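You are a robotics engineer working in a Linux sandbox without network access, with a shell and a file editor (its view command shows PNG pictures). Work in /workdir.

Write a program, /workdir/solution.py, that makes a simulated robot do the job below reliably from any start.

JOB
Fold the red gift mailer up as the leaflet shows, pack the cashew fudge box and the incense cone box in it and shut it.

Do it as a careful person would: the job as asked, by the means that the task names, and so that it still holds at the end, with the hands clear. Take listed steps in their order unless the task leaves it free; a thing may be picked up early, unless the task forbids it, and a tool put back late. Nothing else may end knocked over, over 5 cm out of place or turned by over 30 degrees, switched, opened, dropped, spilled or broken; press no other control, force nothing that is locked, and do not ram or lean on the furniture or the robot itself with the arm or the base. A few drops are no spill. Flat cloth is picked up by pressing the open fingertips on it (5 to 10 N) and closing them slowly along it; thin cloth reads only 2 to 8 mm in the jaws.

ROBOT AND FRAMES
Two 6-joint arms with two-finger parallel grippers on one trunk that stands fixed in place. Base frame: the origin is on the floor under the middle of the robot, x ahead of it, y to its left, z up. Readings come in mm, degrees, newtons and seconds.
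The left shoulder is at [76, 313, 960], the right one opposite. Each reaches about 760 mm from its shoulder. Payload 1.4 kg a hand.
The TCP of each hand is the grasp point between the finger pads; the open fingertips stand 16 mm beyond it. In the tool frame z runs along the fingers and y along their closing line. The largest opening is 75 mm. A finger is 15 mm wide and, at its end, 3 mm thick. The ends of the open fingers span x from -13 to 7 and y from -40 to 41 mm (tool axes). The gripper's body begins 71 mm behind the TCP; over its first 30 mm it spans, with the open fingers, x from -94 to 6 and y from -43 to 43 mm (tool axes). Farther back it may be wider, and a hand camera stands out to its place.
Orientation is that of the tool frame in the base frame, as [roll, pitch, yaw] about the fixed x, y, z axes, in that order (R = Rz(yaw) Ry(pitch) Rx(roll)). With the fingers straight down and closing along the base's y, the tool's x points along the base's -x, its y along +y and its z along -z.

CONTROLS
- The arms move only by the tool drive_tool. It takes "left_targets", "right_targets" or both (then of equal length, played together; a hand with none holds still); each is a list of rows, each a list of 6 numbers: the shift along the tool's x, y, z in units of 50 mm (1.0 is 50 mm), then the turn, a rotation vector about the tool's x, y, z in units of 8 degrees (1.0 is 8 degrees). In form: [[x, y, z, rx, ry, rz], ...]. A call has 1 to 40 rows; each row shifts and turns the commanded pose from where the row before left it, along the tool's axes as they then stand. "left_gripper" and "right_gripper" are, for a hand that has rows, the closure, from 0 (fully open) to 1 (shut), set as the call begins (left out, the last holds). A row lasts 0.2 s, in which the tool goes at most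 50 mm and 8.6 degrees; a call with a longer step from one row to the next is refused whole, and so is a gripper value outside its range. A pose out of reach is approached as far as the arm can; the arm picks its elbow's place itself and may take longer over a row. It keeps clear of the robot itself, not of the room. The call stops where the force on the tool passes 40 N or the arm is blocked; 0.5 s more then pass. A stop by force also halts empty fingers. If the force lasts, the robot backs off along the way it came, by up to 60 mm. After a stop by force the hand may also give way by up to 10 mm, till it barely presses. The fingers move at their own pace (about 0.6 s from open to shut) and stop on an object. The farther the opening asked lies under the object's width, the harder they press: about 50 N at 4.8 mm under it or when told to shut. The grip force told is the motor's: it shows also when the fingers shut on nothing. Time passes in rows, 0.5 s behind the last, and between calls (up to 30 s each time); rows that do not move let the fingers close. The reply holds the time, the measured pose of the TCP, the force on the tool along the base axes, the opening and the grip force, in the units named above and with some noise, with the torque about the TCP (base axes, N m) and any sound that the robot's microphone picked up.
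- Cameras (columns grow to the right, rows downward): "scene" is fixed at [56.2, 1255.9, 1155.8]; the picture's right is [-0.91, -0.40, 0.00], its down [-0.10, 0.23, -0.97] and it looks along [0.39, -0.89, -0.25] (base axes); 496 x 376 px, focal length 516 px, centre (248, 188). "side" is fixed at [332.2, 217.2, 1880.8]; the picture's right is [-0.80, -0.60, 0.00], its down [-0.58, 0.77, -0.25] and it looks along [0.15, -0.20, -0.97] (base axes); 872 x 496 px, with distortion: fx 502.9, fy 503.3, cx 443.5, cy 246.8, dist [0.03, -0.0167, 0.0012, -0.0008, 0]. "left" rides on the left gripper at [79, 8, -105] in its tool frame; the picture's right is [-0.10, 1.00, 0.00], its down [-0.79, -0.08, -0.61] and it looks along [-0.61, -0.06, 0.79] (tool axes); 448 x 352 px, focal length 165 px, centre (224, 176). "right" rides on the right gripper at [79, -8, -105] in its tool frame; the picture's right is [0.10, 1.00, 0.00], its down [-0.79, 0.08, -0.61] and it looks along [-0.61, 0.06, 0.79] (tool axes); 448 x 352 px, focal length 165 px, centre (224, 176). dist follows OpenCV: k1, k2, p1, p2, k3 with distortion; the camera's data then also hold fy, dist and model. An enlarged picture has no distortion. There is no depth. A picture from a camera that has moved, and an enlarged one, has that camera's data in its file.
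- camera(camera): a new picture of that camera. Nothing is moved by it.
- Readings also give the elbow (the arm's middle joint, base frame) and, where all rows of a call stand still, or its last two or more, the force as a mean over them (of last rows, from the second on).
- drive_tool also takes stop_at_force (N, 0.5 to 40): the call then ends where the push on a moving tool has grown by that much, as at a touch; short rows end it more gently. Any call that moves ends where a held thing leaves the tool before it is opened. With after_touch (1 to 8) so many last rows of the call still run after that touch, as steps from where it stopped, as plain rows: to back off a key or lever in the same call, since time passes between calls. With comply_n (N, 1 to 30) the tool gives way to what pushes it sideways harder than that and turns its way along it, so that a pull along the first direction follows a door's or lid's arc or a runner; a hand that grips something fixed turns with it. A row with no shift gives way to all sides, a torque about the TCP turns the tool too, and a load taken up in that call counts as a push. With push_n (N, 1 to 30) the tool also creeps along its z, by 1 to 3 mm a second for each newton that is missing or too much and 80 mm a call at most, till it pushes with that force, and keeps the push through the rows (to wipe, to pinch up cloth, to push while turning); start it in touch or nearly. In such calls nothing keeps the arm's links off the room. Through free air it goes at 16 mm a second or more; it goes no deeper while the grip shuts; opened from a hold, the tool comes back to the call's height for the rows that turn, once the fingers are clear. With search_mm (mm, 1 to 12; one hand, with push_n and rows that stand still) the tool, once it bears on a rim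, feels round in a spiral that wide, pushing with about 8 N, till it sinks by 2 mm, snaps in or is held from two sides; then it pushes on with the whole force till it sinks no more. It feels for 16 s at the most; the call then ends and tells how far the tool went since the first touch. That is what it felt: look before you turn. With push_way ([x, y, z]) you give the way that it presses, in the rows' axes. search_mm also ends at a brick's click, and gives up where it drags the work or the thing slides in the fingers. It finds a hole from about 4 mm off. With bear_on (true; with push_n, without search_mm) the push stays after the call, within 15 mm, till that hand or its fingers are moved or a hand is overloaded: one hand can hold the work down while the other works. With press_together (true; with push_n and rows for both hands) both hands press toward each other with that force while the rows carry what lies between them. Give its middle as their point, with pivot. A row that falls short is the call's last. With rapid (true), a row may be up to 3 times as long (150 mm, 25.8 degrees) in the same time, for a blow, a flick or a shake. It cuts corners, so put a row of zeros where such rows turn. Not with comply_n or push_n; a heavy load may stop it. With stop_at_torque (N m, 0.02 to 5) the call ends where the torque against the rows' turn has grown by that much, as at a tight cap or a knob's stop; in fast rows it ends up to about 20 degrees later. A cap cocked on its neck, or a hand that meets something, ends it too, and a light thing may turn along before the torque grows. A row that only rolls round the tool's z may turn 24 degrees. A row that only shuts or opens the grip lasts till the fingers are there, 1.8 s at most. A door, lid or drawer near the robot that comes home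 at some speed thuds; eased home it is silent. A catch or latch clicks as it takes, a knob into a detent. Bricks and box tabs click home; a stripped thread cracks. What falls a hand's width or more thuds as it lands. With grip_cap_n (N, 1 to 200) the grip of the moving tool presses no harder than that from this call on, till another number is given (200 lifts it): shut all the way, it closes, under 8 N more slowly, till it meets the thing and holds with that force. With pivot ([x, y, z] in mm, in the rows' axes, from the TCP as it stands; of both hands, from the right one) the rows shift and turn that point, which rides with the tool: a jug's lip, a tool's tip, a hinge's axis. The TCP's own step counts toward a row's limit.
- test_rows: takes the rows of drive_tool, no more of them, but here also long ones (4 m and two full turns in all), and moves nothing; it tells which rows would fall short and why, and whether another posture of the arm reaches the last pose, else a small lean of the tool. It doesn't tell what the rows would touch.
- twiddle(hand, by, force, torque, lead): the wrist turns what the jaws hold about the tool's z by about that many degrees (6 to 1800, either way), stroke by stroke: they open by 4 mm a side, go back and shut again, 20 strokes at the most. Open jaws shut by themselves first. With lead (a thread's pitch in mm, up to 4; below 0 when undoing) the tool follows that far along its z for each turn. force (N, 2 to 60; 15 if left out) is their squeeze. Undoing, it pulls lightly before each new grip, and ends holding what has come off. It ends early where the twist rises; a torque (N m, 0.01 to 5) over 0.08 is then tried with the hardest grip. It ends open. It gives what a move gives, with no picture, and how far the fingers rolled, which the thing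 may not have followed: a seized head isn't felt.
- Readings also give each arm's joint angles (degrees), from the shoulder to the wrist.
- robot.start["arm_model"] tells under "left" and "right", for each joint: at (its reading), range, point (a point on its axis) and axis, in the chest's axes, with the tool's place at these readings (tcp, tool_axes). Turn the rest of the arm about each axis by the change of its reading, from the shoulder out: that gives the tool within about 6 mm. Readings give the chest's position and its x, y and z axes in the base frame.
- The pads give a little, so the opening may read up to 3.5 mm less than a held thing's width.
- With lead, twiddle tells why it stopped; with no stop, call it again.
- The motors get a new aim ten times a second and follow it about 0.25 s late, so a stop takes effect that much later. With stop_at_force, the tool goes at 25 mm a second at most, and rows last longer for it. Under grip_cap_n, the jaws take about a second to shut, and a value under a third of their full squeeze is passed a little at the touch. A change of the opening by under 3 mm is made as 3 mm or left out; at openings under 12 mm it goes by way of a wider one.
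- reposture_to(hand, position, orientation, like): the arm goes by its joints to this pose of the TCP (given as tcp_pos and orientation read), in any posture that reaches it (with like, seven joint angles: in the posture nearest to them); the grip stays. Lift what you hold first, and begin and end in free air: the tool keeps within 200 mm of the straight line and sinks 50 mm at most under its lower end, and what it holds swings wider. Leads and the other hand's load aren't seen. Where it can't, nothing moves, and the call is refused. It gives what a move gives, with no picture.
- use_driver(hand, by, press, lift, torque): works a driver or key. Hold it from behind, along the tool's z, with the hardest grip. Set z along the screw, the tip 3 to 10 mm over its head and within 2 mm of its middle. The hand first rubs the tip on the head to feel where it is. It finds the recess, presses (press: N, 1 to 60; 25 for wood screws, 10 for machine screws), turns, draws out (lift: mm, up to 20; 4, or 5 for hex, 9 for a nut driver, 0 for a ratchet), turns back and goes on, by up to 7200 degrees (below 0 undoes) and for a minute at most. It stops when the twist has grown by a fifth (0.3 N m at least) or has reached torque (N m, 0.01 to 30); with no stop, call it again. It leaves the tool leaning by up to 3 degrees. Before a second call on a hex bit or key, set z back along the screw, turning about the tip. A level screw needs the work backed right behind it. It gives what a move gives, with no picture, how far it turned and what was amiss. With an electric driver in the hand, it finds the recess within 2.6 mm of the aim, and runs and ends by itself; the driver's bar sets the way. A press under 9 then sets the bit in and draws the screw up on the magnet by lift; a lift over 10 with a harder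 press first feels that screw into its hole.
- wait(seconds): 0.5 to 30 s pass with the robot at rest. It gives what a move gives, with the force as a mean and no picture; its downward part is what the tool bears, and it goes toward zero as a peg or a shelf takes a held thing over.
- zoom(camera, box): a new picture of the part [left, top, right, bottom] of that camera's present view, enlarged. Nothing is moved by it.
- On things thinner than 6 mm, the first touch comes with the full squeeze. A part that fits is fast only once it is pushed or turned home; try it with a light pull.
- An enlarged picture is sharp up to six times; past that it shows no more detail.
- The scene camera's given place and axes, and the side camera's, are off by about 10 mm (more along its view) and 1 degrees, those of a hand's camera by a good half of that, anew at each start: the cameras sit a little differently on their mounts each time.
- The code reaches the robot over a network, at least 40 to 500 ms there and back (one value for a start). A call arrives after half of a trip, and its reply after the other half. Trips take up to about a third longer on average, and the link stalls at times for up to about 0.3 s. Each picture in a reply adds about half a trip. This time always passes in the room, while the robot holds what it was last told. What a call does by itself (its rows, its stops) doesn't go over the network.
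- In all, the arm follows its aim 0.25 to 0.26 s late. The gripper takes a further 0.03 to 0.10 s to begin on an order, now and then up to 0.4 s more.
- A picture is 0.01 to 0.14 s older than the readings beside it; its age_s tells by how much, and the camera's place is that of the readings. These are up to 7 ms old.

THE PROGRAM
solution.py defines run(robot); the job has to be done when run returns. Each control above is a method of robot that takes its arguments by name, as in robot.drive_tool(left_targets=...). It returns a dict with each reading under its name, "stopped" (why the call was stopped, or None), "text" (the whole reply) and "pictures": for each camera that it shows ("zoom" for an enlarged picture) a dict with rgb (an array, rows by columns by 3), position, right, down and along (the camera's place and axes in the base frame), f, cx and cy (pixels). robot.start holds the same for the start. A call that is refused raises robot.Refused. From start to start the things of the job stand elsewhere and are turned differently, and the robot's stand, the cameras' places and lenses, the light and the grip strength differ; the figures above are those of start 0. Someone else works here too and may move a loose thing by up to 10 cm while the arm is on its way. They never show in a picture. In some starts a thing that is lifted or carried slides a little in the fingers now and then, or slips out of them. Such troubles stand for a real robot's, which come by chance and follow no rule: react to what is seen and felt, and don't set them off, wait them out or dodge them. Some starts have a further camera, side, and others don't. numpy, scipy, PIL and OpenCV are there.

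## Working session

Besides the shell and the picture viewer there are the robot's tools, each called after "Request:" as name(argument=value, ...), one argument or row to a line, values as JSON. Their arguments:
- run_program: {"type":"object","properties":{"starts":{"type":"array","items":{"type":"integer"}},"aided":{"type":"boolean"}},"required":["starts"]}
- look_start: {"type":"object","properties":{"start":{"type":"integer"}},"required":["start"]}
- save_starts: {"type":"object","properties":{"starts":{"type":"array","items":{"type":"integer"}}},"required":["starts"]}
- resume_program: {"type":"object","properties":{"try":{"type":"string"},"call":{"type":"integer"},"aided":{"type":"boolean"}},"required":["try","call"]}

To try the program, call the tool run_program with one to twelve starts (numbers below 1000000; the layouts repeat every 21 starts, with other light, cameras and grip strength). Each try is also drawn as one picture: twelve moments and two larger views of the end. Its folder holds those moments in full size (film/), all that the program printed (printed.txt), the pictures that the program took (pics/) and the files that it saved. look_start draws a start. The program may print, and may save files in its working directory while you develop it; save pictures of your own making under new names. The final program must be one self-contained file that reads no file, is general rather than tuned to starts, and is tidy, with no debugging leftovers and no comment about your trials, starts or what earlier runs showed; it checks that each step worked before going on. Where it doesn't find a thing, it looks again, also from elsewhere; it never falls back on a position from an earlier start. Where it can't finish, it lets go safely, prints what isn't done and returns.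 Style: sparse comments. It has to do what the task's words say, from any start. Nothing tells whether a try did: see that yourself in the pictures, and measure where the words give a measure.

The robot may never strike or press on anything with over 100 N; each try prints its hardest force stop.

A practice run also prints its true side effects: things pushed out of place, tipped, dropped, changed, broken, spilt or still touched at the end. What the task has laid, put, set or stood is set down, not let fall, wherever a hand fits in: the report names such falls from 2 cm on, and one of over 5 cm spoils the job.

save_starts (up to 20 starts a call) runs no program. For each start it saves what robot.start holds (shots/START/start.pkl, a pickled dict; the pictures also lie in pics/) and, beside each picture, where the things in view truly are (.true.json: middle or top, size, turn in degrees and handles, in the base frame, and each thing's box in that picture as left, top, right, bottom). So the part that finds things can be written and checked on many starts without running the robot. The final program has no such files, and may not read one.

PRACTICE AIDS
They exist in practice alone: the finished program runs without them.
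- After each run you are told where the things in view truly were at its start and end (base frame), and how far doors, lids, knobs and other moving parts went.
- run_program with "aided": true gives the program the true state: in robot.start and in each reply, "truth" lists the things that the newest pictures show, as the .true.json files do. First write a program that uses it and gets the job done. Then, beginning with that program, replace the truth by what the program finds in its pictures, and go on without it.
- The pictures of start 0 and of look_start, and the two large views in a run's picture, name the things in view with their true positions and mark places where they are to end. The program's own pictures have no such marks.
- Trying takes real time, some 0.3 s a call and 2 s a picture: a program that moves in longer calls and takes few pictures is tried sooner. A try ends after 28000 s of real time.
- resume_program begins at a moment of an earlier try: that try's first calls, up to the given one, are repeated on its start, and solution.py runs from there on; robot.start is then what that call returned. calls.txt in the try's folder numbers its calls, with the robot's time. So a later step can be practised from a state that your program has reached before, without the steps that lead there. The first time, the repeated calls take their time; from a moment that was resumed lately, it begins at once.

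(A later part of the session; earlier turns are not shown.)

```bash
cd /workdir && cat src/c_space.py src/d_sight.py src/e_gauge.py src/f_job.py
```

```text
# -------------------------------------------------------------- free space

def panel_dots(outline, cell=5):
    (x0, y0, _), (x1, y1, _) = outline.min(0), outline.max(0)
    inside = [(x, y, 0) for x in np.arange(x0, x1, cell) for y in np.arange(y0, y1, cell)
              if cv2.pointPolygonTest(np.float32(outline[:, :2]), (x, y), False) > 0]
    rim = [np.linspace(a, b, int(norm(b - a) / cell) + 2)[1:] for a, b in zip(outline, np.roll(outline, -1, 0))]
    return np.concatenate([inside] + rim)


PANEL_DOTS = {name: panel_dots(panel[3]) for name, panel in PANELS.items()}
BEAM = vec([(-80, -405, 700), (157, 405, 895)])


def hand_balls(opening):
    """Balls (x, y, z, radius) that cover a hand, in the tool's frame."""
    fingers = [(13, -8, 3, 3.5), (4, -17, 4.5, 5), (-7, -26, 6, 6), (-19, -41, 10, 7.5), (-33, -64, 16, 10),
               (-51, -96, 22, 13)]
    balls = [(x, s * (opening + thick) / 2, z, r) for z, back, thick, r in fingers for s in (-1, 1)
             for x in np.linspace(back + r, 8 - r, int((7 - back) / r / 1.5) + 1)]
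    balls += [(x, y, -71, 14) for x in np.linspace(-83, -5, 5) for y in (-31, 0, 31)]
    balls += [(x, 0, -117, 13) for x in (0, 18, 36, 54)] + [(-44, 0, z, 33) for z in (-110, -140, -170)]
    return vec(balls + [(85, 0, -115, 27), (-80, 0, -93, 17)])


def arm_balls(arm, q, opening=None):
    """Centres and radii of balls that cover an arm, for one posture or many."""
    T, P, X = arm.chain(q + arm.slack(q, 0, arm.error))
    P, X = np.moveaxis(P, -2, 0), np.moveaxis(X, -2, 0)
    hand = hand_balls(arm.opening if opening is None else opening)
    swivel = arm.side * X[4]
    rods = [(P[4] + 45 * swivel, P[4] + 72 * swivel, 38, 2), (P[4] + 45 * swivel, P[3], 28, 3),
            (P[3] - 14 * X[3], P[3] + 14 * X[3], 39, 2), (P[2], (P[1] + P[2]) / 2, 45, 4),
            (P[3], P[2] + 60 * np.cross(unit(P[3] - P[2]), X[2]), 34, 8)]
    links = np.concatenate([np.linspace(a, b, n, axis=-2) for a, b, _, n in rods], -2)
    centres = np.concatenate([hand[:, :3] @ np.swapaxes(T[..., :3, :3], -1, -2) + T[..., None, :3, 3], links], -2)
    return carry(arm.footing(arm.error), centres), np.r_[hand[:, 3], [r for _, _, r, n in rods for _ in range(n)]]


class Space:
    """How far an arm stays from the trunk, the table, given dots and the other arm in given postures."""

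    CELL = 8
    FAR = 675

    def __init__(self, arm, table, dots, other=None, postures=()):
        self.arm, self.table = arm, table
        self.corner = vec(-40, -640, table - 16)
        cells = np.float32(self.corner) + self.CELL * np.moveaxis(np.indices((100, 180, 70), np.float32), 0, -1)
        free = np.ones(cells.shape[:3], bool)
        free[self.index(np.r_[dots, [self.corner]], free)] = False
        for q in postures:
            for centre, radius in zip(*arm_balls(other, q)):
                near = tuple(slice(max(i - 7, 0), i + 8) for i in self.index(centre, free))
                free[near] &= norm(cells[near] - centre) > radius + 14
        self.field = distance_transform_edt(free, self.CELL)

    def index(self, P, grid):
        cell = np.clip(np.rint((P - self.corner) / self.CELL), 0, vec(grid.shape) - 1)
        return tuple(np.moveaxis(cell.astype(int), -1, 0))

    def distance(self, P):
        trunk = norm(P - np.clip(P, *BEAM)) - 8
        return np.minimum(self.field[self.index(P, self.field)], np.minimum(trunk, self.FAR - P[..., 0]))

    def clearance(self, q):
        P, radius = arm_balls(self.arm, q)
        return (np.minimum(self.distance(P), P[..., 2] - self.table - 22) - radius).min(-1)

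    def lack(self, T, mailer):
        """By how much the arm lacks room with its working point at the poses T; the fingertips may touch."""
        arm = self.arm
        q = arm.angles(T @ shift(-arm.point))
        P, radius = arm_balls(arm, q)
        card = cKDTree(mailer).query(P, distance_upper_bound=62)[0] - CARD / 2
        near = np.interp(radius, (3.5, 5, 6, 10, 14), (-9, -2, 1.5, 8, 14)) - np.minimum(card, P[..., 2] - self.table)
        cramped = (vec(10, 10, 22, 12, 10, 10) - np.minimum(q - LOWEST, HIGHEST - q)).max(-1)
        return np.maximum((np.maximum(near, 20 - self.distance(P)) + radius).max(-1), cramped)

    def stroke(self, poses, states, freedom):
        """Turn the hand away from the wished poses as little as gives it room; tells what room still lacks."""
        rng = np.random.default_rng(0)
        turns = unit(rng.normal(size=(300, 3))) * np.linspace(0, 1, 300)[:, None] ** 0.45 * freedom
        choices = vec(poses)[:, None] @ pose(rot(turns))
        lacks = vec([self.lack(T, dots) for T, dots in zip(choices, states)])
        apart = (norm(turns[:, None] - turns) / 6) ** 2
        total, before = np.zeros(len(turns)), []
        for lack in lacks:
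            before.append((total + apart).argmin(1))
            total = (total + apart).min(1) + np.maximum(lack, 0) ** 2 + (norm(turns) / 10) ** 2
        picks = [total.argmin()]
        for links in before[:0:-1]:
            picks.insert(0, links[picks[0]])
        return choices[range(len(picks)), picks], lacks[range(len(picks)), picks].max()

    def route(self, start, end, margin=24):
        """A short way through the joints' space, as a list of stops."""
        rng = np.random.default_rng(0)
        size = vec(8, 7, 6, 4, 3, 1.5)
        ends = self.clearance(vec(start, end)) - 4
        best, via = np.inf, np.linspace(start, end, 4)[1:3]
        for spread in (0, 50, 120, 200, 120, 60, 200, 100, 40, 25):
            jump = rng.normal(size=(80, 1, 6)) + 0.6 * rng.normal(size=(80, 2, 6))
            vias = np.clip(via + spread * jump[:80 if spread else 1] / size, LOWEST + 2, HIGHEST - 2)
            stops = np.concatenate([0 * vias[:, :1] + start, vias, 0 * vias[:, :1] + end], 1)
            q = np.linspace(stops[:, :-1], stops[:, 1:], 15, axis=2).reshape(len(stops), -1, 6)
            need = np.minimum(ends[0] + 0.1 * norm((q - start) * size), ends[1] + 0.1 * norm((q - end) * size))
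            lack = np.maximum(np.minimum(need, margin) - self.clearance(q), 0)
            cost = norm(np.diff(stops, axis=1) * size).sum(1) + 60 * lack.max(1) + 10 * lack.sum(1)
            k = cost.argmin()
            if cost[k] < best:
                best, via, worst = cost[k], vias[k], lack[k].max()
            if worst == 0 and spread < 100:
                break
        if worst > 0.7 * margin:
            raise Failed(f"no free way for the {self.arm.name} arm")
        return [*via, end]


# ------------------------------------------------------------------- sight

class Mailer:
    def __init__(self, place, folds=None):
        self.place = place
        self.folds = dict.fromkeys(CREASES, 0.0) | (folds or {})

    def bent(self, **folds):
        return Mailer(self.place, self.folds | folds)

    def poses(self):
        return panel_poses(self.folds, self.place)

    def dots(self, names=PANELS):
        poses = self.poses()
        return np.concatenate([carry(poses[name], PANEL_DOTS[name]) for name in names])


def rim_points():
    """Points along the panels' edges: the panel's number, the place and the edge's direction."""
    rows = []
    for i, (name, (_, _, _, outline)) in enumerate(PANELS.items()):
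        for a, b in zip(outline, np.roll(outline, -1, 0)):
            n = max(1, int(norm(b - a) / 5))
            for p in a + np.outer(np.arange(n) + 0.5, b - a) / n:
                if abs(p[0]) < 234 or not 18 < abs(p[1]) < 46:
                    rows.append((i, p, unit(b - a)))
    return [np.array(column) for column in zip(*rows)]


RIM_PANEL, RIM, RIM_WAY = rim_points()


def on_panels(poses, panel, points, w=1):
    T = np.array([poses[name] for name in PANELS])[panel]
    return (T[:, :3, :3] @ points[..., None])[..., 0] + w * T[:, :3, 3]


def redness(rgb):
    r, g, b = np.moveaxis(rgb, -1, 0)
    return (r - 1.6 * g + 0.6 * np.minimum(b, g)) / (r + g + b + 30)


def sample(image, xy, outside=0):
    xy = np.float32(np.clip(xy, -9, 9999))
    return cv2.remap(image, xy.reshape(-1, xy.shape[-2], 2), None, cv2.INTER_LINEAR,
                     borderValue=outside).reshape(xy.shape[:-1] + image.shape[2:])


class View:
    def __init__(self, picture):
        self.rgb = np.float32(picture["rgb"])
        self.f = picture["f"]
        self.centre = vec(picture["cx"], picture["cy"]) - 0.5
        self.T = pose(facing(picture["along"], picture["right"]), picture["position"])
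        self.hidden = np.zeros(self.rgb.shape[:2], np.uint8)

    def project(self, P, T=None):
        d = carry(inv(self.T if T is None else T), P)
        return d[..., :2] / np.maximum(d[..., 2:], 1e-3) * self.f + self.centre

    def rays(self, xy):
        xy = (vec(xy) - self.centre) / self.f
        return np.concatenate([xy, np.ones_like(xy[..., :1])], -1) @ self.T[:3, :3].T

    def paint(self, image, corners, convex=False):
        """Fill a polygon or a convex body, cut off just ahead of the camera."""
        d = carry(inv(self.T), corners)
        ahead = d[:, 2] > 8
        if not ahead.all():
            pairs = np.argwhere(np.outer(ahead, ~ahead)) if convex else [(i - 1, i) for i in range(len(d))]
            kept = []
            for i, j in pairs:
                if ahead[i]:
                    kept.append(d[i])
                if ahead[i] != ahead[j]:
                    kept.append(d[i] + (d[j] - d[i]) * (8 - d[i, 2]) / (d[j, 2] - d[i, 2]))
            d = vec(kept)
        if len(d):
            xy = np.int32(8 * (d[:, :2] / d[:, 2:] * self.f + self.centre))
            cv2.fillPoly(image, [cv2.convexHull(xy) if convex else xy], 255, shift=3)

    def hide(self, parts, margin):
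        self.hidden[:] = 0
        for part in parts:
            self.paint(self.hidden, part, convex=True)
        self.hidden = cv2.dilate(self.hidden, np.ones((2 * margin + 1,) * 2, np.uint8))

    def sees(self, xy):
        return sample(self.hidden, xy, 255) == 0

    def rim(self, poses):
        """The outer one of the two edges of each cut, with its pixel and outward direction."""
        faces = [RIM + (0, 0, z) for z in (CARD / 2, -CARD / 2)]
        P = [on_panels(poses, RIM_PANEL, p) for p in faces]
        x = [self.project(p) for p in P]
        along = unit(self.project(P[0] + on_panels(poses, RIM_PANEL, RIM_WAY, 0)) - x[0])
        n = along[:, ::-1] * (1, -1)
        out = self.project(P[0] + on_panels(poses, RIM_PANEL, np.cross(RIM_WAY, EZ), 0)) - x[0]
        n *= np.sign((out * n).sum(1))[:, None]
        upper = (((x[0] - x[1]) * n).sum(1) > 0)[:, None]
        return np.where(upper, *faces), np.where(upper, *x), n

    def match_outline(self, poses, reach):
        """Pair points of the mailer's silhouette with the nearest end of the red."""
        shape = np.zeros_like(self.hidden)
        for name, panel in PANELS.items():
            self.paint(shape, carry(poses[name], panel[3]))
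        local, x, n = self.rim(poses)
        probes = x[:, None] + vec(2, 4, 6)[:, None] * n[:, None]
        chosen = np.flatnonzero(self.sees(x) & (sample(shape, probes) < 128).all(1))
        if not len(chosen):
            return RIM_PANEL[chosen], local[chosen], x[chosen], n[chosen], 0
        x, n = x[chosen], n[chosen]
        s = np.arange(-reach - 3, reach + 3.01, 0.5)
        line = x[:, None] + s[:, None] * n[:, None]
        rgb, seen = sample(self.rgb, line), self.sees(line)
        red, green, level = redness(rgb), rgb[..., 1], rgb @ (1, -1.6, 0.6)
        drop = np.maximum(level[:, :-2] - level[:, 2:], 0)
        score = drop[:, 5:-5] * ((red[:, 2:-10] > 0.17) & (red[:, 10:-2] < 0.12) & seen[:, :-12] & seen[:, 12:]
                                 & (green[:, 12:] > 1.1 * green[:, :-12]))
        k = (score * (1 - 0.5 * (s[6:-6] / reach) ** 2)).argmax(1)
        rows = np.arange(len(k))
        weight = drop[rows[:, None], k[:, None] + np.arange(2, 9)] ** 2 + 1e-9
        found = x + (s[k + 6] + 0.5 * weight @ np.arange(-3, 4) / weight.sum(1))[:, None] * n
        ok = score[rows, k] > 3
        return RIM_PANEL[chosen][ok], local[chosen][ok], found[ok], n[ok], len(chosen)


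def robust_step(miss, x, spread, scale):
    """One Gauss-Newton step with outliers weighed down and x held to zero within spread."""
    e = miss(x)
    J = np.stack([(miss(x + d) - e) / 0.01 for d in 0.01 * np.eye(len(x))], -1)
    step = np.zeros(len(x))
    for wide in (8, 4, 2, 1, 1, 1):
        w = 1 / ((wide * scale) ** 2 + (e + J @ step) ** 2)
        H = J.T @ (J * w[:, None]) + np.diag(spread ** -2.0)
        step = -np.linalg.solve(H, J.T @ (w * e) + x / spread ** 2)
    return x + step, H, e + J @ step


def locate_camera(view, mailer, reaches=(24, 18, 12, 8, 5, 3, 3)):
    """Correct a view's pose by the mailer; tells how well that pins it, or None."""
    poses, guess, x = mailer.poses(), view.T, np.zeros(6)
    for reach in reaches:
        panel, local, found, n, sought = view.match_outline(poses, reach)
        if len(panel) < 40:
            break
        P = on_panels(poses, panel, local)
        x, H, e = robust_step(lambda d: ((view.project(P, guess @ nudge(d)) - found) * n).sum(1),
                              x, vec(20, 20, 20, 5, 5, 5), reach / 8)
        view.T = guess @ nudge(x)
    else:
        if (np.abs(e) < 1).sum() > max(60, 0.6 * sought):
            return H
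    view.T = guess


def table_grid(z, cell):
    x, y = np.meshgrid(np.arange(0, 1000, cell), np.arange(-700, 900, cell))
    return np.stack([x, y, z + 0 * x], -1)


def spot_blank(view, z, cell=8):
    """The flat blank's rough place in one view, and how well it fits."""
    grid = table_grid(z, cell)
    xy = view.project(grid)
    red = np.float32(view.sees(xy) * np.where(redness(sample(view.rgb, xy)) > 0.16, 1, -1))
    half, best = 350 // cell, (0, None)
    for yaw in range(0, 360, 5):
        shape = np.zeros((2 * half + 1,) * 2, np.float32)
        for panel in PANELS.values():
            cv2.fillPoly(shape, [np.int32(8 * ((panel[3] @ about(2, yaw).T)[:, :2] / cell + half))], 1, shift=3)
        pattern = 2 * shape - cv2.dilate(shape, cv2.getStructuringElement(cv2.MORPH_ELLIPSE, (11, 11)))
        score = cv2.filter2D(red, -1, pattern / np.abs(pattern).sum(), borderType=cv2.BORDER_CONSTANT)
        at = np.unravel_index(score.argmax(), score.shape)
        if score[at] > best[0]:
            best = score[at], flat_pose(*grid[at][:2], yaw, z)
    return best


APEX = vec([(6.5, -38.2, 16), (6.5, 38.2, 16)])


def find_fingertips(views, mount):
    """Pixels of the open fingers' ends, which stay dark whatever passes behind them."""
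    bright = np.quantile([view.rgb @ (1, 0, -0.8) for view in views], 0.6, axis=0).astype(np.float32)
    view, tips = views[0], []
    for apex in APEX:
        x = view.project(apex, mount)
        ahead = unit(x - view.project(apex + (0, apex[1] / 12, -20), mount))
        a, b = np.meshgrid(np.arange(-28, 28, 0.25), np.arange(-34, 20, 0.25))
        xy = x + a[..., None] * ahead[::-1] * (1, -1) + b[..., None] * ahead
        patch = sample(bright, xy)
        dark = np.uint8(patch < (np.quantile(patch, 0.04) + np.quantile(patch, 0.55)) / 2)
        labels = cv2.connectedComponents(dark)[1]
        finger = labels == 1 + np.bincount(labels[0], minlength=2)[1:].argmax()
        if not finger.any() or finger[-1].any():
            return None
        end = b[finger].max()
        tips.append(xy[finger & (b > end - 2)].mean(0) + 0.75 * ahead)
    return vec(tips)


def fit_mailer(views, guess, doubts, reaches=(24, 18, 12, 8, 5, 3, 3)):
    """The mailer's place and folds that best explain the views, and the share of its edges found."""
    names = list(doubts)
    spread = np.r_[30, 30, 15, [doubts[name] for name in names], [0.3] * 2 * len(views)]

    def state(x):
        return Mailer(guess.place @ flat_pose(*x[:3]),
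                      guess.folds | {name: guess.folds[name] + d for name, d in zip(names, x[3:])})

    def miss(x):
        poses, out = state(x).poses(), []
        for view, slip, (panel, local, found, n, _) in zip(views, x[3 + len(names):].reshape(-1, 2), matches):
            out.append((((view.project(on_panels(poses, panel, local)) - found) * 165 / view.f + slip) * n).sum(1))
        return np.concatenate(out)

    x = np.zeros(len(spread))
    for reach in reaches:
        matches = [view.match_outline(state(x).poses(), reach) for view in views]
        x, _, e = robust_step(miss, x, spread, reach / 8)
    return state(x), (np.abs(e) < 1).sum() / max(100, sum(match[-1] for match in matches))


# ------------------------------------------------------------- calibration

PARK = vec(0, -25, 110, 72, 90, 0)


def take_view(body, arm, margin=4):
    view = View(body.robot.camera(camera=arm.name)["pictures"][arm.name])
    view.T = arm.eye()
    other = body.other(arm)
    view.hide([carry(arm.tool(), part) for part in hand_parts(arm.width)[:-2]]
              + arm_parts(arm, arm.q, arm.width)[-6:] + arm_parts(other, other.q, other.width), margin)
    return view


def viewpoints(arm, mailer, lens, count):
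    """Postures, as unlike as may be, from which the hand's camera sees the blank."""
    table = mailer.place[2, 3]
    hull = np.r_[block((-96, 7), (-60, 60), (-82, 16)), block([102], (-20, 20), (-133, -96))]

    def safe(q):
        T = arm.chain(q)[0]
        P = hull @ np.swapaxes(T[..., :3, :3], -1, -2) + T[..., None, :3, 3]
        x, y, z = np.moveaxis(P, -1, 0)
        return ((z > table + 70) & (x < 590) & (arm.side * y > -120) & ((x > 190) | (z > arm.root[2] + 40))).all(-1)

    q = np.random.default_rng(1).uniform((-45, 0, 32, 0, 40, -105), (70, 85, 140, 80, 140, 105), (20000, 6))
    q = q[safe(q) & (arm.chain(q)[0][:, 2, 3] < table + 190)]
    rim = carry(mailer.place, RIM[::12])
    eyes = arm.chain(q)[0] @ arm.mount
    worth = vec([lens.sees(lens.project(rim, T)).mean() - norm(rim - T[:3, 3]).mean() / 1500 for T in eyes])
    q = q[np.argsort(-worth)[:len(q) // 3]]
    tour = [arm.goal]
    for _ in range(count):
        novelty = norm((q[:, None] - tour) / (30, 30, 40, 25, 25, 70)).min(1)
        tour += [next((stop for stop in q[np.argsort(-novelty)] if safe(np.linspace(tour[-1], stop, 12)[1:]).all()),
                      tour[-1])]
    return tour[1:]


class Gauge:
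    """Learns the true geometry of the arms from what their cameras see of the blank."""

    def __init__(self, body):
        self.body = body
        self.places = []
        self.sights = {arm: [] for arm in body.arms.values()}
        self.tips = {}

    def note(self, arm, view, mailer):
        H = locate_camera(view, mailer)
        if H is not None:
            doubt = 6 * np.linalg.inv(H) + np.diag(vec(.5, .5, .5, .15, .15, .15) ** 2)
            self.sights[arm].append((arm.q, arm.way[0], len(self.places) - 1, inv(mailer.place) @ view.T,
                                     np.linalg.cholesky(np.linalg.inv(doubt)).T))
        return H is not None

    def misfit(self, arm, error, places):
        out = [(error - ERROR_MEAN) / ERROR_SPREAD]
        if self.sights[arm]:
            q, way, which, seen, weight = (np.array(column) for column in zip(*self.sights[arm]))
            D = inv(places[which] @ seen) @ arm.model(q, way, error) @ arm.mount @ nudge(error[24:])
            out.append((weight @ np.c_[D[:, :3, 3], rotvec(D[:, :3, :3])][..., None]).ravel())
        if arm in self.tips:
            lens, pixels = self.tips[arm]
            out.append((lens.project(APEX, arm.mount @ nudge(error[24:])) - pixels).ravel() / 0.25)
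        return np.concatenate(out)

    def solve(self):
        """Fit both arms and the places where the blank has lain; gives its present place."""
        arms, n = list(self.sights), len(ERROR_MEAN)

        def places(x):
            return np.array([flat_pose(*p) for p in x[2 * n:].reshape(-1, 4)])

        def misfit(x):
            return np.concatenate([self.misfit(arm, x[i * n:i * n + n], places(x)) for i, arm in enumerate(arms)])

        x = np.concatenate([arm.error for arm in arms] + [(*T[:2, 3], yaw_of(T), T[2, 3]) for T in self.places])
        x = least_squares(misfit, x, loss="soft_l1", f_scale=3, x_scale="jac", max_nfev=10, ftol=1e-3).x
        for i, arm in enumerate(arms):
            arm.error = x[i * n:i * n + n]
        self.places = list(places(x))
        return self.places[-1]

    def tour(self, arm, mailer, lens, count):
        views = []
        for q in viewpoints(arm, mailer, lens, count):
            self.body.swing({arm: [q]}, rest=1)
            views.append(take_view(self.body, arm, 12))
            if self.note(arm, views[-1], mailer) and len(self.sights[arm]) in (2, 4):
                mailer.place = self.solve()
        self.solve()
        tips = find_fingertips(views, arm.mount @ nudge(arm.error[24:]))
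        if tips is not None:
            self.tips[arm] = lens, tips
        self.body.swing({arm: [np.r_[arm.goal[0], PARK[1:]], PARK]})
        mailer.place = self.solve()

    def calibrate(self):
        body = self.body
        arms = sorted(body.arms.values(), key=lambda arm: arm.side * arm.at()[1])
        for arm in arms:
            body.reposture(arm, PARK)
        lenses = {arm: take_view(body, arm, 12) for arm in arms}
        score, place = max((spot_blank(view, 740) for view in lenses.values()), key=lambda found: found[0])
        mailer = Mailer(place)
        self.places.append(place)
        for arm in body.arms.values():
            self.note(arm, lenses[arm], mailer)
        mailer.place = self.solve()
        for arm in body.arms.values():
            self.tour(arm, mailer, lenses[arm], 10)
        return mailer


# ----------------------------------------------------------------- the job

def lean(toward, tilt, edge):
    """Tool axes: fingers down, their ends tilted toward one bearing and their straight edge facing another."""
    return rot(tilt * vec(sind(toward), -cosd(toward), 0)) @ facing(-EZ, (cosd(edge), sind(edge), 0))


class Job:
    def __init__(self, robot):
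        self.body = Body(robot)
        self.mailer = None

    def at(self, p, R, force=None):
        """A pose, and the force to push with, given in the mailer's frame."""
        T = self.mailer.place @ pose(R, p)
        return T if force is None else (T, self.mailer.place[:3, :3] @ vec(force))

    def look(self, arms=None, **doubts):
        views = [take_view(self.body, arm) for arm in arms or self.body.arms.values()]
        self.mailer, share = fit_mailer(views, self.mailer, doubts)

    def travel(self, arm, T):
        """Bring the arm's working point to a pose through free air."""
        end = arm.angles(T @ shift(-arm.point))
        if room_in_joints(end) < -3:
            raise Failed(f"a place is beyond the {arm.name} arm's reach")
        self.go(arm, end)

    def space(self, arm, dots=np.zeros((0, 3)), postures=None):
        other = self.body.other(arm)
        return Space(arm, self.mailer.place[2, 3], dots, other, [other.goal] if postures is None else postures)

    def go(self, arm, q):
        self.body.swing({arm: self.space(arm, self.mailer.dots()).route(arm.goal, q)}, rest=1)
```

```bash
cd /workdir && cat dev/y1.py dev/aid.py dev/mk.py dev/dry.py dev/last.sh dev/hooks.py dev/geo.py; cat /tmp/r.py | tail -20; ls; ls runs 2>/dev/null | tail
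```

```text
def drag(M1):
    M0=J.mailer.place; G=pose(lean(0,0,180),(-137,0,3))
    L.opening=75; L.point=TIP; go(left=shift(0,0,70)@M0@G)
    b.move(L,shift(0,0,8)@M0@G,(M0@G,-20*EZ))
    W=np.array([blend(M0,M1,f)@G for f in np.linspace(0,1,9)]); D=unit(np.gradient(W[:,:3,3],axis=0))
    b.move(L,*[(T,7.5*d-20*EZ) for T,d in zip(W,D)],step=4)
    T=L.tool()@shift(TIP); b.move(L,(T,-14*EZ),T,shift(0,0,70)@T)
    J.mailer.place=flat_pose(*(T@inv(G))[:2,3],yaw_of(T@inv(G)),M0[2,3]); log(mline(J.mailer)); J.look([L])
def hold(a,p,H,f=(0,0,-20)):
    P=J.at; a.opening=0; a.point=TIP
    b.move(a,P((*p,12),H),P((*p,4),H,(0,0,-5)),P((*p,4),H,f))
def release(a,up=90):
    T=a.tool()@shift(a.point); b.move(a,(T,a.force*(0,0,.7)),T,shift(0,0,up)@T)
class Crank:
    def __init__(s,arm,hinge,bearing,edge):
        s.arm=arm; s.C=J.at((*hinge,1.5),about(2,bearing-90)); s.edge=edge-bearing+90; s.s=-cosd(s.edge); s.S=[]
    def Q(s,t,c=0,y=0): return about(2,y*s.s)@lean(90,t,s.edge)@about(1,c)
    def arc(s,a,rr,Q,along=0,across=0,down=0):
        e=vec(0,-cosd(a),sind(a)); n=vec(0,sind(a),cosd(a)); return s.C@pose(s.Q(*Q),rr*e-down*EZ),s.C[:3,:3]@(across*n-along*e)
    def rep(s):
        p=carry(inv(s.C),s.arm.at()); F=s.C[:3,:3].T@s.arm.push(); e=unit(p*(0,1,1))
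        out=(atand(p[2],-p[1]),norm(p[1:]),-F@e,F@(0,e[2],-e[1])); s.S.append('%.1f/%.1f(%.0f,%.1f)'%out); return out
    def flush(s): log(r.n,*s.S); s.S=[]
    def ready(s,length,px=5):
        s.arm.opening=75; s.arm.point=vec(px,-37.5*s.s,16); return s.arc(0,length+8,(5,),down=-60)[0]
    def scoop(s,length,h,N,f=.7,Qs=((3,-25,8),(15,-25,0),(30,-24,-6),(46,-20,-10)),px=-5,q=(4.5,0,6)):
        A=s.arm
        b.move(A,s.ready(length,px),s.arc(0,length+7,q,down=-6)); b.move(A,s.arc(0,length+7,q,0,-2,1.5),s.arc(0,length+1,q,3,-2,1.5),s.arc(0,length-1,q,N,-2,1.5),step=3)
        a,r0,al,ac=s.rep()
        b.move(A,s.arc(0,r0,q,N,0),s.arc(0,r0,q,N,f,-h),step=3); s.rep()
        for q in Qs:
            b.move(A,s.arc(0,r0,q,N,f,-h),turn=3); a,rr,al,ac=s.rep()
        tipzoom(A,60); s.flush(); return rr*cosd(a)<r0-6
def now(k): return r.truth.get(k,{'now':0})['now']
def on(panel,p,Rm):
    return J.mailer.poses()[panel]@pose(Rm,p)
def grab(a,T,opening=45,back=55):
    a.opening=opening; a.point=TIP; J.travel(a,T@shift(0,0,-back)); b.move(a,T,step=8); b.grip(a,0,4); log(r.n,'grab',a.width)
def letgo(a,opening=40,back=55):
    b.grip(a,opening); b.move(a,a.tool(a.goal)@shift(a.point)@shift(0,0,-back))
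def tow(a,M1):
    M0=J.mailer.place; G=inv(M0)@a.tool(a.goal)@shift(a.point)
    b.move(a,*[blend(M0,M1,f)@G for f in np.linspace(0,1,7)[1:]],step=10,turn=5); J.mailer.place=M1
def park(a):
    J.go(a,PARK)
def crease(name,v=0,u=0):
    parent,h,ax,_=PANELS[name]; return J.mailer.poses()[parent]@pose(np.c_[ax,np.cross(EZ,ax),EZ],h+(u,v,0))
def arcp(C,a,rr,Q,f=0):
    return pose(J.mailer.place[:3,:3]@Q,carry(C,rr*vec(0,cosd(a),sind(a)))),C[:3,:3]@vec(0,-sind(a),cosd(a))*f
def arcr(C,A):
    p=carry(inv(C),A.at()); F=C[:3,:3].T@A.push(); e=unit(p*(0,1,1)); log(r.n,'arc %.1f/%.1f x%.0f (%.1f,%.1f)'%(atand(p[2],p[1])%360,norm(p[1:]),p[0],-F@e,F@(0,-e[2],e[1])))
def back():
    P=J.at; U=-40; k=Crank(L,(U,61.5),-90,180); H=lean(90,52,180); R.opening=0; R.point=TIP
    J.travel(L,k.ready(239.3,-5)); J.travel(R,P((U,-50,70),H)); J.look(); hold(R,(U,-50),H,(0,3,-20))
    k.scoop(239.3,12,5,.6)
    b.move(L,*[k.arc(*w) for w in ((8,236,(50,-20,-8),2,1.5),(20,230,(52,-25,-3),1.5,2),(35,222,(50,-25),1,2),(50,220,(45,-25),0,1),(68,220,(45,-25),0,1))],step=8,turn=3); k.rep(); k.flush(); tipzoom(L,150)
    b.move(L,*[k.arc(a,220,(48,-25)) for a in (55,40,22)],k.arc(22,262,(48,-25))); L.point=TIP; b.grip(L,0); ck('Bup')
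    q=(50,-33)
    b.move(L,k.arc(21,262,q),*[k.arc(a,215,q,0,(a-20)/60) for a in np.linspace(21,92,8)],k.arc(90,140,q,1,2),k.arc(88,62,q,2,4)); show('B90',B=90); k.rep(); tipzoom(L,150)
    for i in range(2):
        b.move(L,*[k.arc(a,60,(50-(a-90)/3,-20),0,4.5) for a in np.linspace(100,133,4)],step=6); show('B135',B=135); k.rep(); k.flush(); snap(0,0,80,200)
        b.move(L,*[k.arc(a,60,(50-(a-90)/3,-20),0,(a-70)/20) for a in (115,100,82)],step=8)
    b.move(L,L.tool(L.goal)@shift(0,0,-70)); release(R,70); J.mailer.folds['B']=70; J.look(B=15,lid=5); log(r.line())
def front1():
    P=J.at; U=-70; c=Crank(R,(U,-61.5),90,180); H=lean(-90,30,180); L.opening=0; L.point=TIP
    J.travel(L,P((U+10,25,70),H)); J.travel(R,c.ready(63,-5)); J.look(); hold(L,(U+10,5),H,(0,-3,-22))
    c.scoop(63,8,7,2.5)
    b.move(R,c.arc(18,60,(50,-15,-8),4,5),c.arc(28,55,(50,-8,-3),1,6),step=4,turn=3); c.rep(); c.flush(); tipzoom(R,100)
    b.move(R,c.arc(10,55,(48,)),c.arc(10,75,(48,)),c.arc(40,110,(40,)),step=6); release(L); J.mailer.folds['F']=20
def front2():
    P=J.at; U=-70; c=Crank(R,(U,-61.5),90,180); H=lean(-90,8,180)@about(1,-10); L.opening=R.opening=0; L.point=R.point=TIP
    J.travel(R,c.arc(40,110,(45,))[0]); J.travel(L,P((U+10,25,70),H)); J.look(B=5,F=8); hold(L,(U+10,25),H,(0,-2,-20))
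    b.move(R,c.arc(12,78,(46,)),c.arc(7,72,(46,)),c.arc(9,58,(46,)))
    way=lambda A,f:[c.arc(a,52,(np.interp(a,(25,90,150),(48,42,42)),),0,f*np.interp(a,(20,70,120,140),(0,3.5,4,5))) for a in A]
    for i in range(2):
        b.move(R,*way(np.linspace(30+20*i,136,8),1),step=8); show('F',F=138); c.rep(); c.flush(); tipzoom(R,100)
        b.move(R,*way(np.linspace(120,45,5),0),step=12)
    b.move(R,c.arc(50,110,(30,))); release(L,80); J.mailer.folds['F']=72; J.look(F=10,B=10,lid=5); log(r.line())
def turn(x,y,yaw):
    park(R); grab(L,on('F',(-35,-61.5-42,0),facing((0,1,0),(-1,0,0)))); tow(L,flat_pose(x,y,yaw,J.mailer.place[2,3])); letgo(L); J.look(F=5,B=5)
def ear(A,name,top=158,reps=2):
    s=SIDES[name[-1]]; w=WALLS[name[-2]]; C=crease(name,w*(61.5+22)); A.opening=0; A.point=TIP
    Q=lambda a:lean(90+90*s,42,-90)@about(1,np.interp(a,(0,120),(-35,0) if w<0 else (0,-35)))
    an=np.r_[-55,np.linspace(-25,top,8)]
    W,lack=J.space(A).stroke([shift(0,0,20)@arcp(C,-35,68,Q(a))[0] if a<-50 else arcp(C,a,47,Q(a))[0] for a in an],[J.mailer.bent(**{name:max(a+14,0)}).dots() for a in an],35); log(name,'lack',lack); dbg(name,lack,W)
    F=[arcp(C,a,47,Q(a),1.5*(a>0))[1] for a in an]
    J.travel(A,W[0]); show(name); k=1
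    for i in range(reps):
        b.move(A,*list(zip(W,F))[k:],step=10); arcr(C,A); tipzoom(A,120); k=5
        if not i: show('top',**{name:top+7})
        b.move(A,*W[-2:3:-1],step=16)
    b.move(A,W[4]@shift(0,0,-60)); J.mailer.folds[name]=85
import pickle, time
np.set_printoptions(precision=1, suppress=True, linewidth=220)
SH={'front wall':'F','back wall':'B','lid':'lid','tuck flap':'tuck','left lid wing':'wingL','right lid wing':'wingR','left front ear':'earFL','right front ear':'earFR','left back ear':'earBL','right back ear':'earBR','left outer wall':'outerL','right outer wall':'outerR','left wall top':'topL','right wall top':'topR','left inner wall':'innerL','right inner wall':'innerR'}
class Spy:
    def __init__(s,robot,n=0): s.r=robot; s.start=robot.start; s.Refused=robot.Refused; s.n=n; s.truth={}; s.fresh=set(); s.note(robot.start); s.t0=time.time()
    def note(s,r):
        s.fresh=set()
        for t in r.get('truth') or []:
            k=SH.get(t['name'][16:],t['name']); s.truth[k]=t; s.fresh.add(k)
    def __getattr__(s,name):
        def f(**k):
            r=getattr(s.r,name)(**k); s.n+=1; s.note(r)
            if name in('drive_tool','reposture_to','wait'):
                odd=[l for l in r['text'].split('\n') if not l.startswith(('clock','left_','right_','chest','left joints','right joints'))]
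                if odd: log('  !!',s.n,odd)
            return r
        return f
    def mailer(s):
        t=s.truth['red gift mailer']; return flat_pose(*t['centre'][:2],t['yaw'],740)
    def line(s,keys=None):
        if 'red gift mailer' not in s.truth: return ''
        t=s.truth['red gift mailer']
        return f"M{[int(x) for x in t['centre']]} {t['yaw']:.0f} t{t['tilt']} "+' '.join(f"{k}={s.truth[k]['now']:.0f}"+('' if k in s.fresh else '?') for k in SH.values() if k in s.truth and (k in keys if keys else abs(s.truth[k]['now'])>=1))
_LOG=open('log.txt','w')
def log(*a): print(*a,file=_LOG,flush=True)
def zoom_at(robot,c,name,P,half):
    d=vec(P)-c['position']; z=d@c['along']
    x=c['cx']+c['f']*(d@c['right'])/z; y=c['cy']+c['f']*(d@c['down'])/z; H,W=c['rgb'].shape[:2]
    b=min(half*c['f']/z,H/2); a=b*W/H
    x=np.clip(x,a,W-a); y=np.clip(y,b,H-b)
    return robot.zoom(camera=name,box=[int(x-a),int(y-b),int(x+a),int(y+b)])
import io, base64, zlib
class _Pk(pickle.Pickler):
    def persistent_id(s,o):
        if isinstance(o,Spy): return '@robot'
        if isinstance(o,type) and o.__module__==Failed.__module__ and globals().get(o.__name__) is o: return o.__name__
class _Un(pickle.Unpickler):
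    def persistent_load(s,n): return s.robot if n=='@robot' else globals()[n]
def dump(o,name):
    f=io.BytesIO(); _Pk(f).dump(o); open(name,'wb').write(zlib.compress(f.getvalue(),1))
def undump(data,robot=None):
    u=_Un(io.BytesIO(zlib.decompress(data))); u.robot=robot; return u.load()
def ck(tag):
    dump(J,f'ck_{tag}_{r.n}.bin'); log('== ck',tag,r.n,f'{time.time()-r.t0:.0f}s')
def begin(robot):
    global r,J,b,L,R
    r=Spy(robot,N0)
    J=undump(base64.b64decode(STATE),r) if STATE else Job(r)
    b=J.body; L,R=b.left,b.right
    if STATE: b.read(robot.start)
    return J
def sh(a,tag=''):
    M=J.mailer.place
    log(r.n,tag,a.name[0],carry(inv(M),carry(a.tool(a.goal),a.point)),carry(inv(M),a.at()),'F',M[:3,:3].T@a.push(),'w',a.width)
def snap(u=0,v=0,h=40,half=170,cam='scene'):
    zoom_at(r,CAMS[cam],cam,carry(J.mailer.place,(u,v,h)),half); log(r.n,'snap',' '.join(f"{k}={r.truth[k]['now']:.0f}" for k in SH.values() if k in r.fresh and abs(r.truth[k]["now"])>=.5))
def mline(m):
    return f"{m.place[:3,3]} {yaw_of(m.place):.1f} "+' '.join(f'{k}={v:.0f}' for k,v in m.folds.items() if abs(v)>=1.5)
def show(*a,**k): pass
def dbg(*a): pass
# mk.py runfile [RUN TAG] : build a dev solution.py (optionally resuming a checkpoint)
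import sys,glob,base64,re,json,os
os.chdir('/workdir')
s=''.join(open(f).read() for f in sorted(glob.glob('src/*.py')))+'\n'+open('dev/aid.py').read()+open('dev/hooks.py').read()
if len(sys.argv)>2:
    f=sorted(glob.glob(f'runs/{sys.argv[2]}*/ck_{sys.argv[3]}_*.bin'))[-1]; n=int(f[:-4].split('_')[-1]); d=os.path.dirname(f); st=d.split('start')[1]
    s+=f"N0={n}\nSTATE='{base64.b64encode(open(f,'rb').read()).decode()}'\n"; print('resume',d[5:],n)
else: s+="N0=0\nSTATE=None\n"
open('solution.py','w').write(s+open(sys.argv[1]).read())
# dry run of a resumed dev solution.py: ideal robot, no physics; prints joint room and gaps for each drive
import os,sys,pickle,traceback
os.chdir('/tmp'); SRC=open('/workdir/solution.py').read(); exec(compile(SRC,'solution','exec')); _sh=sheet if 'sheet' in dir() else None
exec(open('/workdir/dev/geo.py').read())
class Fake:
    class Refused(Exception): pass
    start=pickle.load(open('/workdir/shots/0/start.pkl','rb'))
    def __getattr__(s,n): return lambda **k:dict(s.start,text='clock',stopped=None)
Body.read=lambda s,reply:None
IMS=[]; V='-v' in sys.argv
def where():
    return '<'.join(f'{f.name}:{f.lineno}' for f in traceback.extract_stack()[::-1] if f.filename=='solution' and f.name not in('move','swing','track'))
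def drive(s,plans,rest=0,**o):
    n=max(len(p) for p in plans.values()); g=(999,); t=(999,); room=(999,)
    for i in range(n):
        for a,p in plans.items():
            if p: a.q,a.force=p[min(i,len(p)-1)]; a.goal=a.sent=a.q; m=np.minimum(a.q-LOWEST,HIGHEST-a.q); room=min(room,(round(m.min()),a.name[0]+str(m.argmin()+1)))
        if i%2==0 or i==n-1:
            P=[arm_parts(a,a.q,a.opening) for a in s.arms.values()]; g=min(g,apart(*P),*[apart(p[:-1],[block((-75,156),(-400,400),(830,895))])[:2]+('BEAM',) for p in P])
            t=min([t]+[(round(p[:,2].min()-J.mailer.place[2,3]),k) for Q in P for k,p in zip(PN,Q) if k not in('f0','f1')])
    for a in plans: a.width=max(a.opening,2.5)
    if n and (V or room[0]<3 or g[0]<20 or t[0]<12): print(where(),'room',*room,'| arms',*g,'| table',*t)
Body.drive=drive
_tr=Body.track
def track(s,*a,**k):
    global room_in_joints
    f=room_in_joints; room_in_joints=lambda q:np.zeros(1)
    try: return _tr(s,*a,**k)
    finally: room_in_joints=f
Body.track=track
Job.look=lambda s,*a,**k:None
def show(tag='',**folds):
    P=[arm_parts(a,a.q,a.opening) for a in (L,R)]; f=J.mailer.folds|folds
    print(tag,*[{k:f'{g}{n}' for k,(g,n) in gaps(p,f,J.mailer.place,8).items()} for p in P]); IMS.append(draw(P,f,J.mailer.place,eye=eval(os.environ.get('EYE','(1,.1,.35)'))))
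def snap(*a,**k): pass
tipzoom=snap
def ck(t): pass
def dbg(n,l,W):
    Q=J.mailer.place[:3,:3].T@vec(W)[:,:3,:3]; print(n,"lack %.1f"%l,*["(%.0f,%.0f,%.0f)"%(atand(q[1,2],q[0,2]),np.degrees(np.arccos(-q[2,2])),atand(q[1,0],q[0,0])) for q in Q])
def now(k): return 50
try: run(Fake()); print('dry ok')
except Exception: traceback.print_exc()
if IMS: sheet(IMS)
#!/bin/bash
# last.sh [N cols width] : log + montage of the last N pictures of the newest run (RUN=... to choose)
d=$(ls -d /workdir/runs/${RUN}* | tail -1); echo $d; [ -z "$Q" ] && cat $d/log.txt; rm -f /tmp/m.png
p=$(ls $d/pics/*.png 2>/dev/null | grep -v /000_ | grep "${G:-.}" | tail -${1:-6})
[ -n "$p" ] && python3 /workdir/dev/mont.py /tmp/m.png ${2:-3} ${3:-448} $p
true
_begin=begin
def begin(robot):
    global CAMS
    _begin(robot)
    if not STATE: J.cams={k:dict(p,rgb=np.zeros(p['rgb'].shape[:2],bool)) for k,p in robot.start['pictures'].items()}
    CAMS=J.cams
    return J
_fit=fit_mailer
def fit_mailer(views,mailer,*a,**k):
    out=_fit(views,mailer,*a,**k)
    dump(dict(views=[(np.uint8(v.rgb),v.f,v.centre,v.T,v.hidden) for v in views],guess=mailer,args=a,out=out,truth=r.truth,fresh=r.fresh),f'fit_{r.n:03d}.bin')
    log(r.n,'fit',mline(out[0]),'q=%.2f'%out[1]); return out
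def go(**k):
    b.swing({b.arms[h]:[b.arms[h].angles(T@shift(-b.arms[h].point))] for h,T in k.items()},1)
def tipzoom(a,half=36):
    v=View(CAMS[a.name]); v.T=a.eye(); x,y=v.project(a.at())
    r.zoom(camera=a.name,box=[int(x-half),int(y-half*.786),int(x+half),int(y+half*.786)]); log(r.n,'tip',' '.join(f"{k}={r.truth[k]['now']:.1f}" for k in SH.values() if k in r.fresh and abs(r.truth[k]["now"])>=.5))
from scipy.spatial import ConvexHull
import pickle
np.set_printoptions(precision=1, suppress=True, linewidth=220)
def arms():
    st=pickle.load(open('/workdir/shots/0/start.pkl','rb'))
    class X: start=st
    return list(Body(X).arms.values())
def _dots():
    D={}
    for k,(_,_,_,o) in PANELS.items():
        e=np.concatenate([np.linspace(a,b,int(norm(b-a)/2)+2)[:-1] for a,b in zip(o,np.roll(o,-1,0))])
        g=[(x,y,0) for x in np.arange(o[:,0].min()+2,o[:,0].max(),4) for y in np.arange(o[:,1].min()+2,o[:,1].max(),4) if cv2.pointPolygonTest(np.float32(o[:,:2]),(x,y),False)>0]
        D[k]=np.r_[e,vec(g)]
    return D
DOTS=_dots()
PN=['f0','f1','f2','f3']*2+['plate','lump','stalk','cam','motor','j5','link4','j4','fore','upper']
def gaps(parts,folds,M,lim=25):
    """{panel:(gap,part)} under lim, and table"""
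    Ps=panel_poses(folds,M); out={}
    W={k:carry(Ps[k],d) for k,d in DOTS.items()}
    for n,p in zip(PN,parts):
        t=p[:,2].min()-M[2,3]
        if t<out.get('table',(lim,))[0]: out['table']=(round(t),n)
        lo,hi=p.min(0)-lim,p.max(0)+lim; E=None
        for k,w in W.items():
            w=w[((w>lo)&(w<hi)).all(1)]
            if not len(w): continue
            if E is None: E=np.unique(ConvexHull(p).equations.round(4),axis=0)
            g=(w@E[:,:3].T+E[:,3]).max(1).min()-1.5
            if g<out.get(k,(lim,))[0]: out[k]=(round(g),n)
    return out
_DIRS=unit(np.random.default_rng(0).normal(size=(1500,3)))
def apart(A,B):
    a=np.array([(p@_DIRS.T).min(0) for p in A]); b=np.array([(p@_DIRS.T).max(0) for p in B])
    g=(a[:,None]-b[None]).max(2); i,j=np.unravel_index(g.argmin(),g.shape); return round(g.min()),PN[i],PN[j]
def draw(partsets,folds,M,eye=(1,.6,.8),size=400,span=620,centre=None):
    R=facing(-vec(eye),np.cross(-vec(eye),(0,0,1)) if abs(eye[2])<50 else (0,-1,0)); c=M[:3,3]+(0,0,90) if centre is None else centre
    im=np.full((size,size,3),235,'u1'); zb=np.full((size,size),1e9); yy,xx=np.mgrid[:size,:size]
    def face(p,col):
        d=(p-c)@R*size/span; d[:,:2]+=size/2; n=unit(np.cross(d,np.roll(d,-1,0)).sum(0))
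        if abs(n[2])<.02: n[2]=.02
        m=np.zeros((size,size),'u1'); cv2.fillPoly(m,[np.int32(d[:,:2]*8)],1,shift=3)
        if len(p)>3: cv2.polylines(m,[np.int32(d[:,:2]*8)],True,2,shift=3)
        I=np.nonzero(m); z=np.clip(d[0,2]-((xx[I]-d[0,0])*n[0]+(yy[I]-d[0,1])*n[1])/n[2],d[:,2].min(),d[:,2].max()); ok=z<zb[I]; I=(I[0][ok],I[1][ok])
        zb[I]=z[ok]; im[I]=vec(col)*(.45+.55*abs(n@unit((.4,.5,.8))))*np.where(m[I]==2,.4,1)[:,None]
    Ps=panel_poses(folds,M)
    for k,v in PANELS.items(): face(carry(Ps[k],v[3]),(70,70,240))
    for parts,col in zip(partsets,((220,160,90),(110,200,110))):
        for p in parts:
            for s in ConvexHull(p).simplices: face(p[s],col)
    return im
def sheet(ims,cols=4,f='/tmp/m.png'):
    ims=ims+[0*ims[0]]*(-len(ims)%cols); cv2.imwrite(f,np.vstack([np.hstack(ims[i:i+cols]) for i in range(0,len(ims),cols)]))
from scipy.spatial import cKDTree
def leans(toward,tilt,edge):
    G=np.array(np.meshgrid(toward,tilt,edge,indexing='ij')).reshape(3,-1).T
    return G,np.array([lean(*g) for g in G])
def rate(arm,T,opening,dots,others=(),skip=0,table=740):
    """per tool pose: joint room, card gap, arm gap, beam gap, table gap. skip: ignore finger balls with radius<=skip"""
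    q=arm.angles(T); P,rad=arm_balls(arm,q,opening); k=rad>skip
    card=(cKDTree(dots).query(P[...,k,:],distance_upper_bound=90)[0].clip(0,90)-rad[k]-1.5).min(-1)
    gap=np.full(card.shape,99.)
    for O,ro in others:
        for o,r_ in zip(O,ro): gap=np.minimum(gap,(norm(P-o)-rad-r_).min(-1))
    return np.stack([room_in_joints(q),card,gap,(norm(P-np.clip(P,*BEAM))-rad).min(-1),(P[...,2]-rad-table)[...,rad>8].min(-1)],-1)
def top(G,S,need=(12,15,35,25,15),n=5):
    sc=(S-need).min(-1)
    for i in np.argsort(-sc)[:n]: print(G[i],S[i].round(),'score %.0f'%sc[i])
    b.move(R,c.arc(50,110,(30,))); release(L,80); J.mailer.folds['F']=72; J.look(F=10,B=10,lid=5); log(r.line())
def turn(x,y,yaw):
    park(R); grab(L,on('F',(-35,-61.5-42,0),facing((0,1,0),(-1,0,0)))); tow(L,flat_pose(x,y,yaw,J.mailer.place[2,3])); letgo(L); J.look(F=5,B=5)
def ear(A,name,top=158,reps=2):
    s=SIDES[name[-1]]; w=WALLS[name[-2]]; C=crease(name,w*(61.5+22)); A.opening=0; A.point=TIP
    Q=lambda a:lean(90+90*s,42,-90)@about(1,np.interp(a,(0,120),(-35,0) if w<0 else (0,-35)))
    an=np.r_[-55,np.linspace(-25,top,8)]
    W,lack=J.space(A).stroke([shift(0,0,20)@arcp(C,-35,68,Q(a))[0] if a<-50 else arcp(C,a,47,Q(a))[0] for a in an],[J.mailer.bent(**{name:max(a+14,0)}).dots() for a in an],35); log(name,'lack',lack); dbg(name,lack,W)
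    F=[arcp(C,a,47,Q(a),1.5*(a>0))[1] for a in an]
    J.travel(A,W[0]); show(name); k=1
    for i in range(reps):
        b.move(A,*list(zip(W,F))[k:],step=10); arcr(C,A); tipzoom(A,120); k=5
        if not i: show('top',**{name:top+7})
        b.move(A,*W[-2:3:-1],step=16)
    b.move(A,W[4]@shift(0,0,-60)); J.mailer.folds[name]=85
def run(robot):
    begin(robot); P=J.at
    front1(); back(); ck('B'); front2(); ck('F'); turn(415,278,-76); ck('P2')
    H=lean(150,35,-90); R.opening=0; park(L); J.travel(R,P((85,-10,70),H)); hold(R,(85,-10),H)
    ear(L,'earFL'); ck('e1'); ear(L,'earBL'); J.look(F=5,B=5,earFL=10,earBL=10); snap(-90,0,30,110); ck('ears')
dev
pics
runs
shots
solution.py
src
start0
031_start28
032_start28
033_start28
034_start28
035_start28
036_start28
037_start28
038_start28
039_start28
040_start28
```

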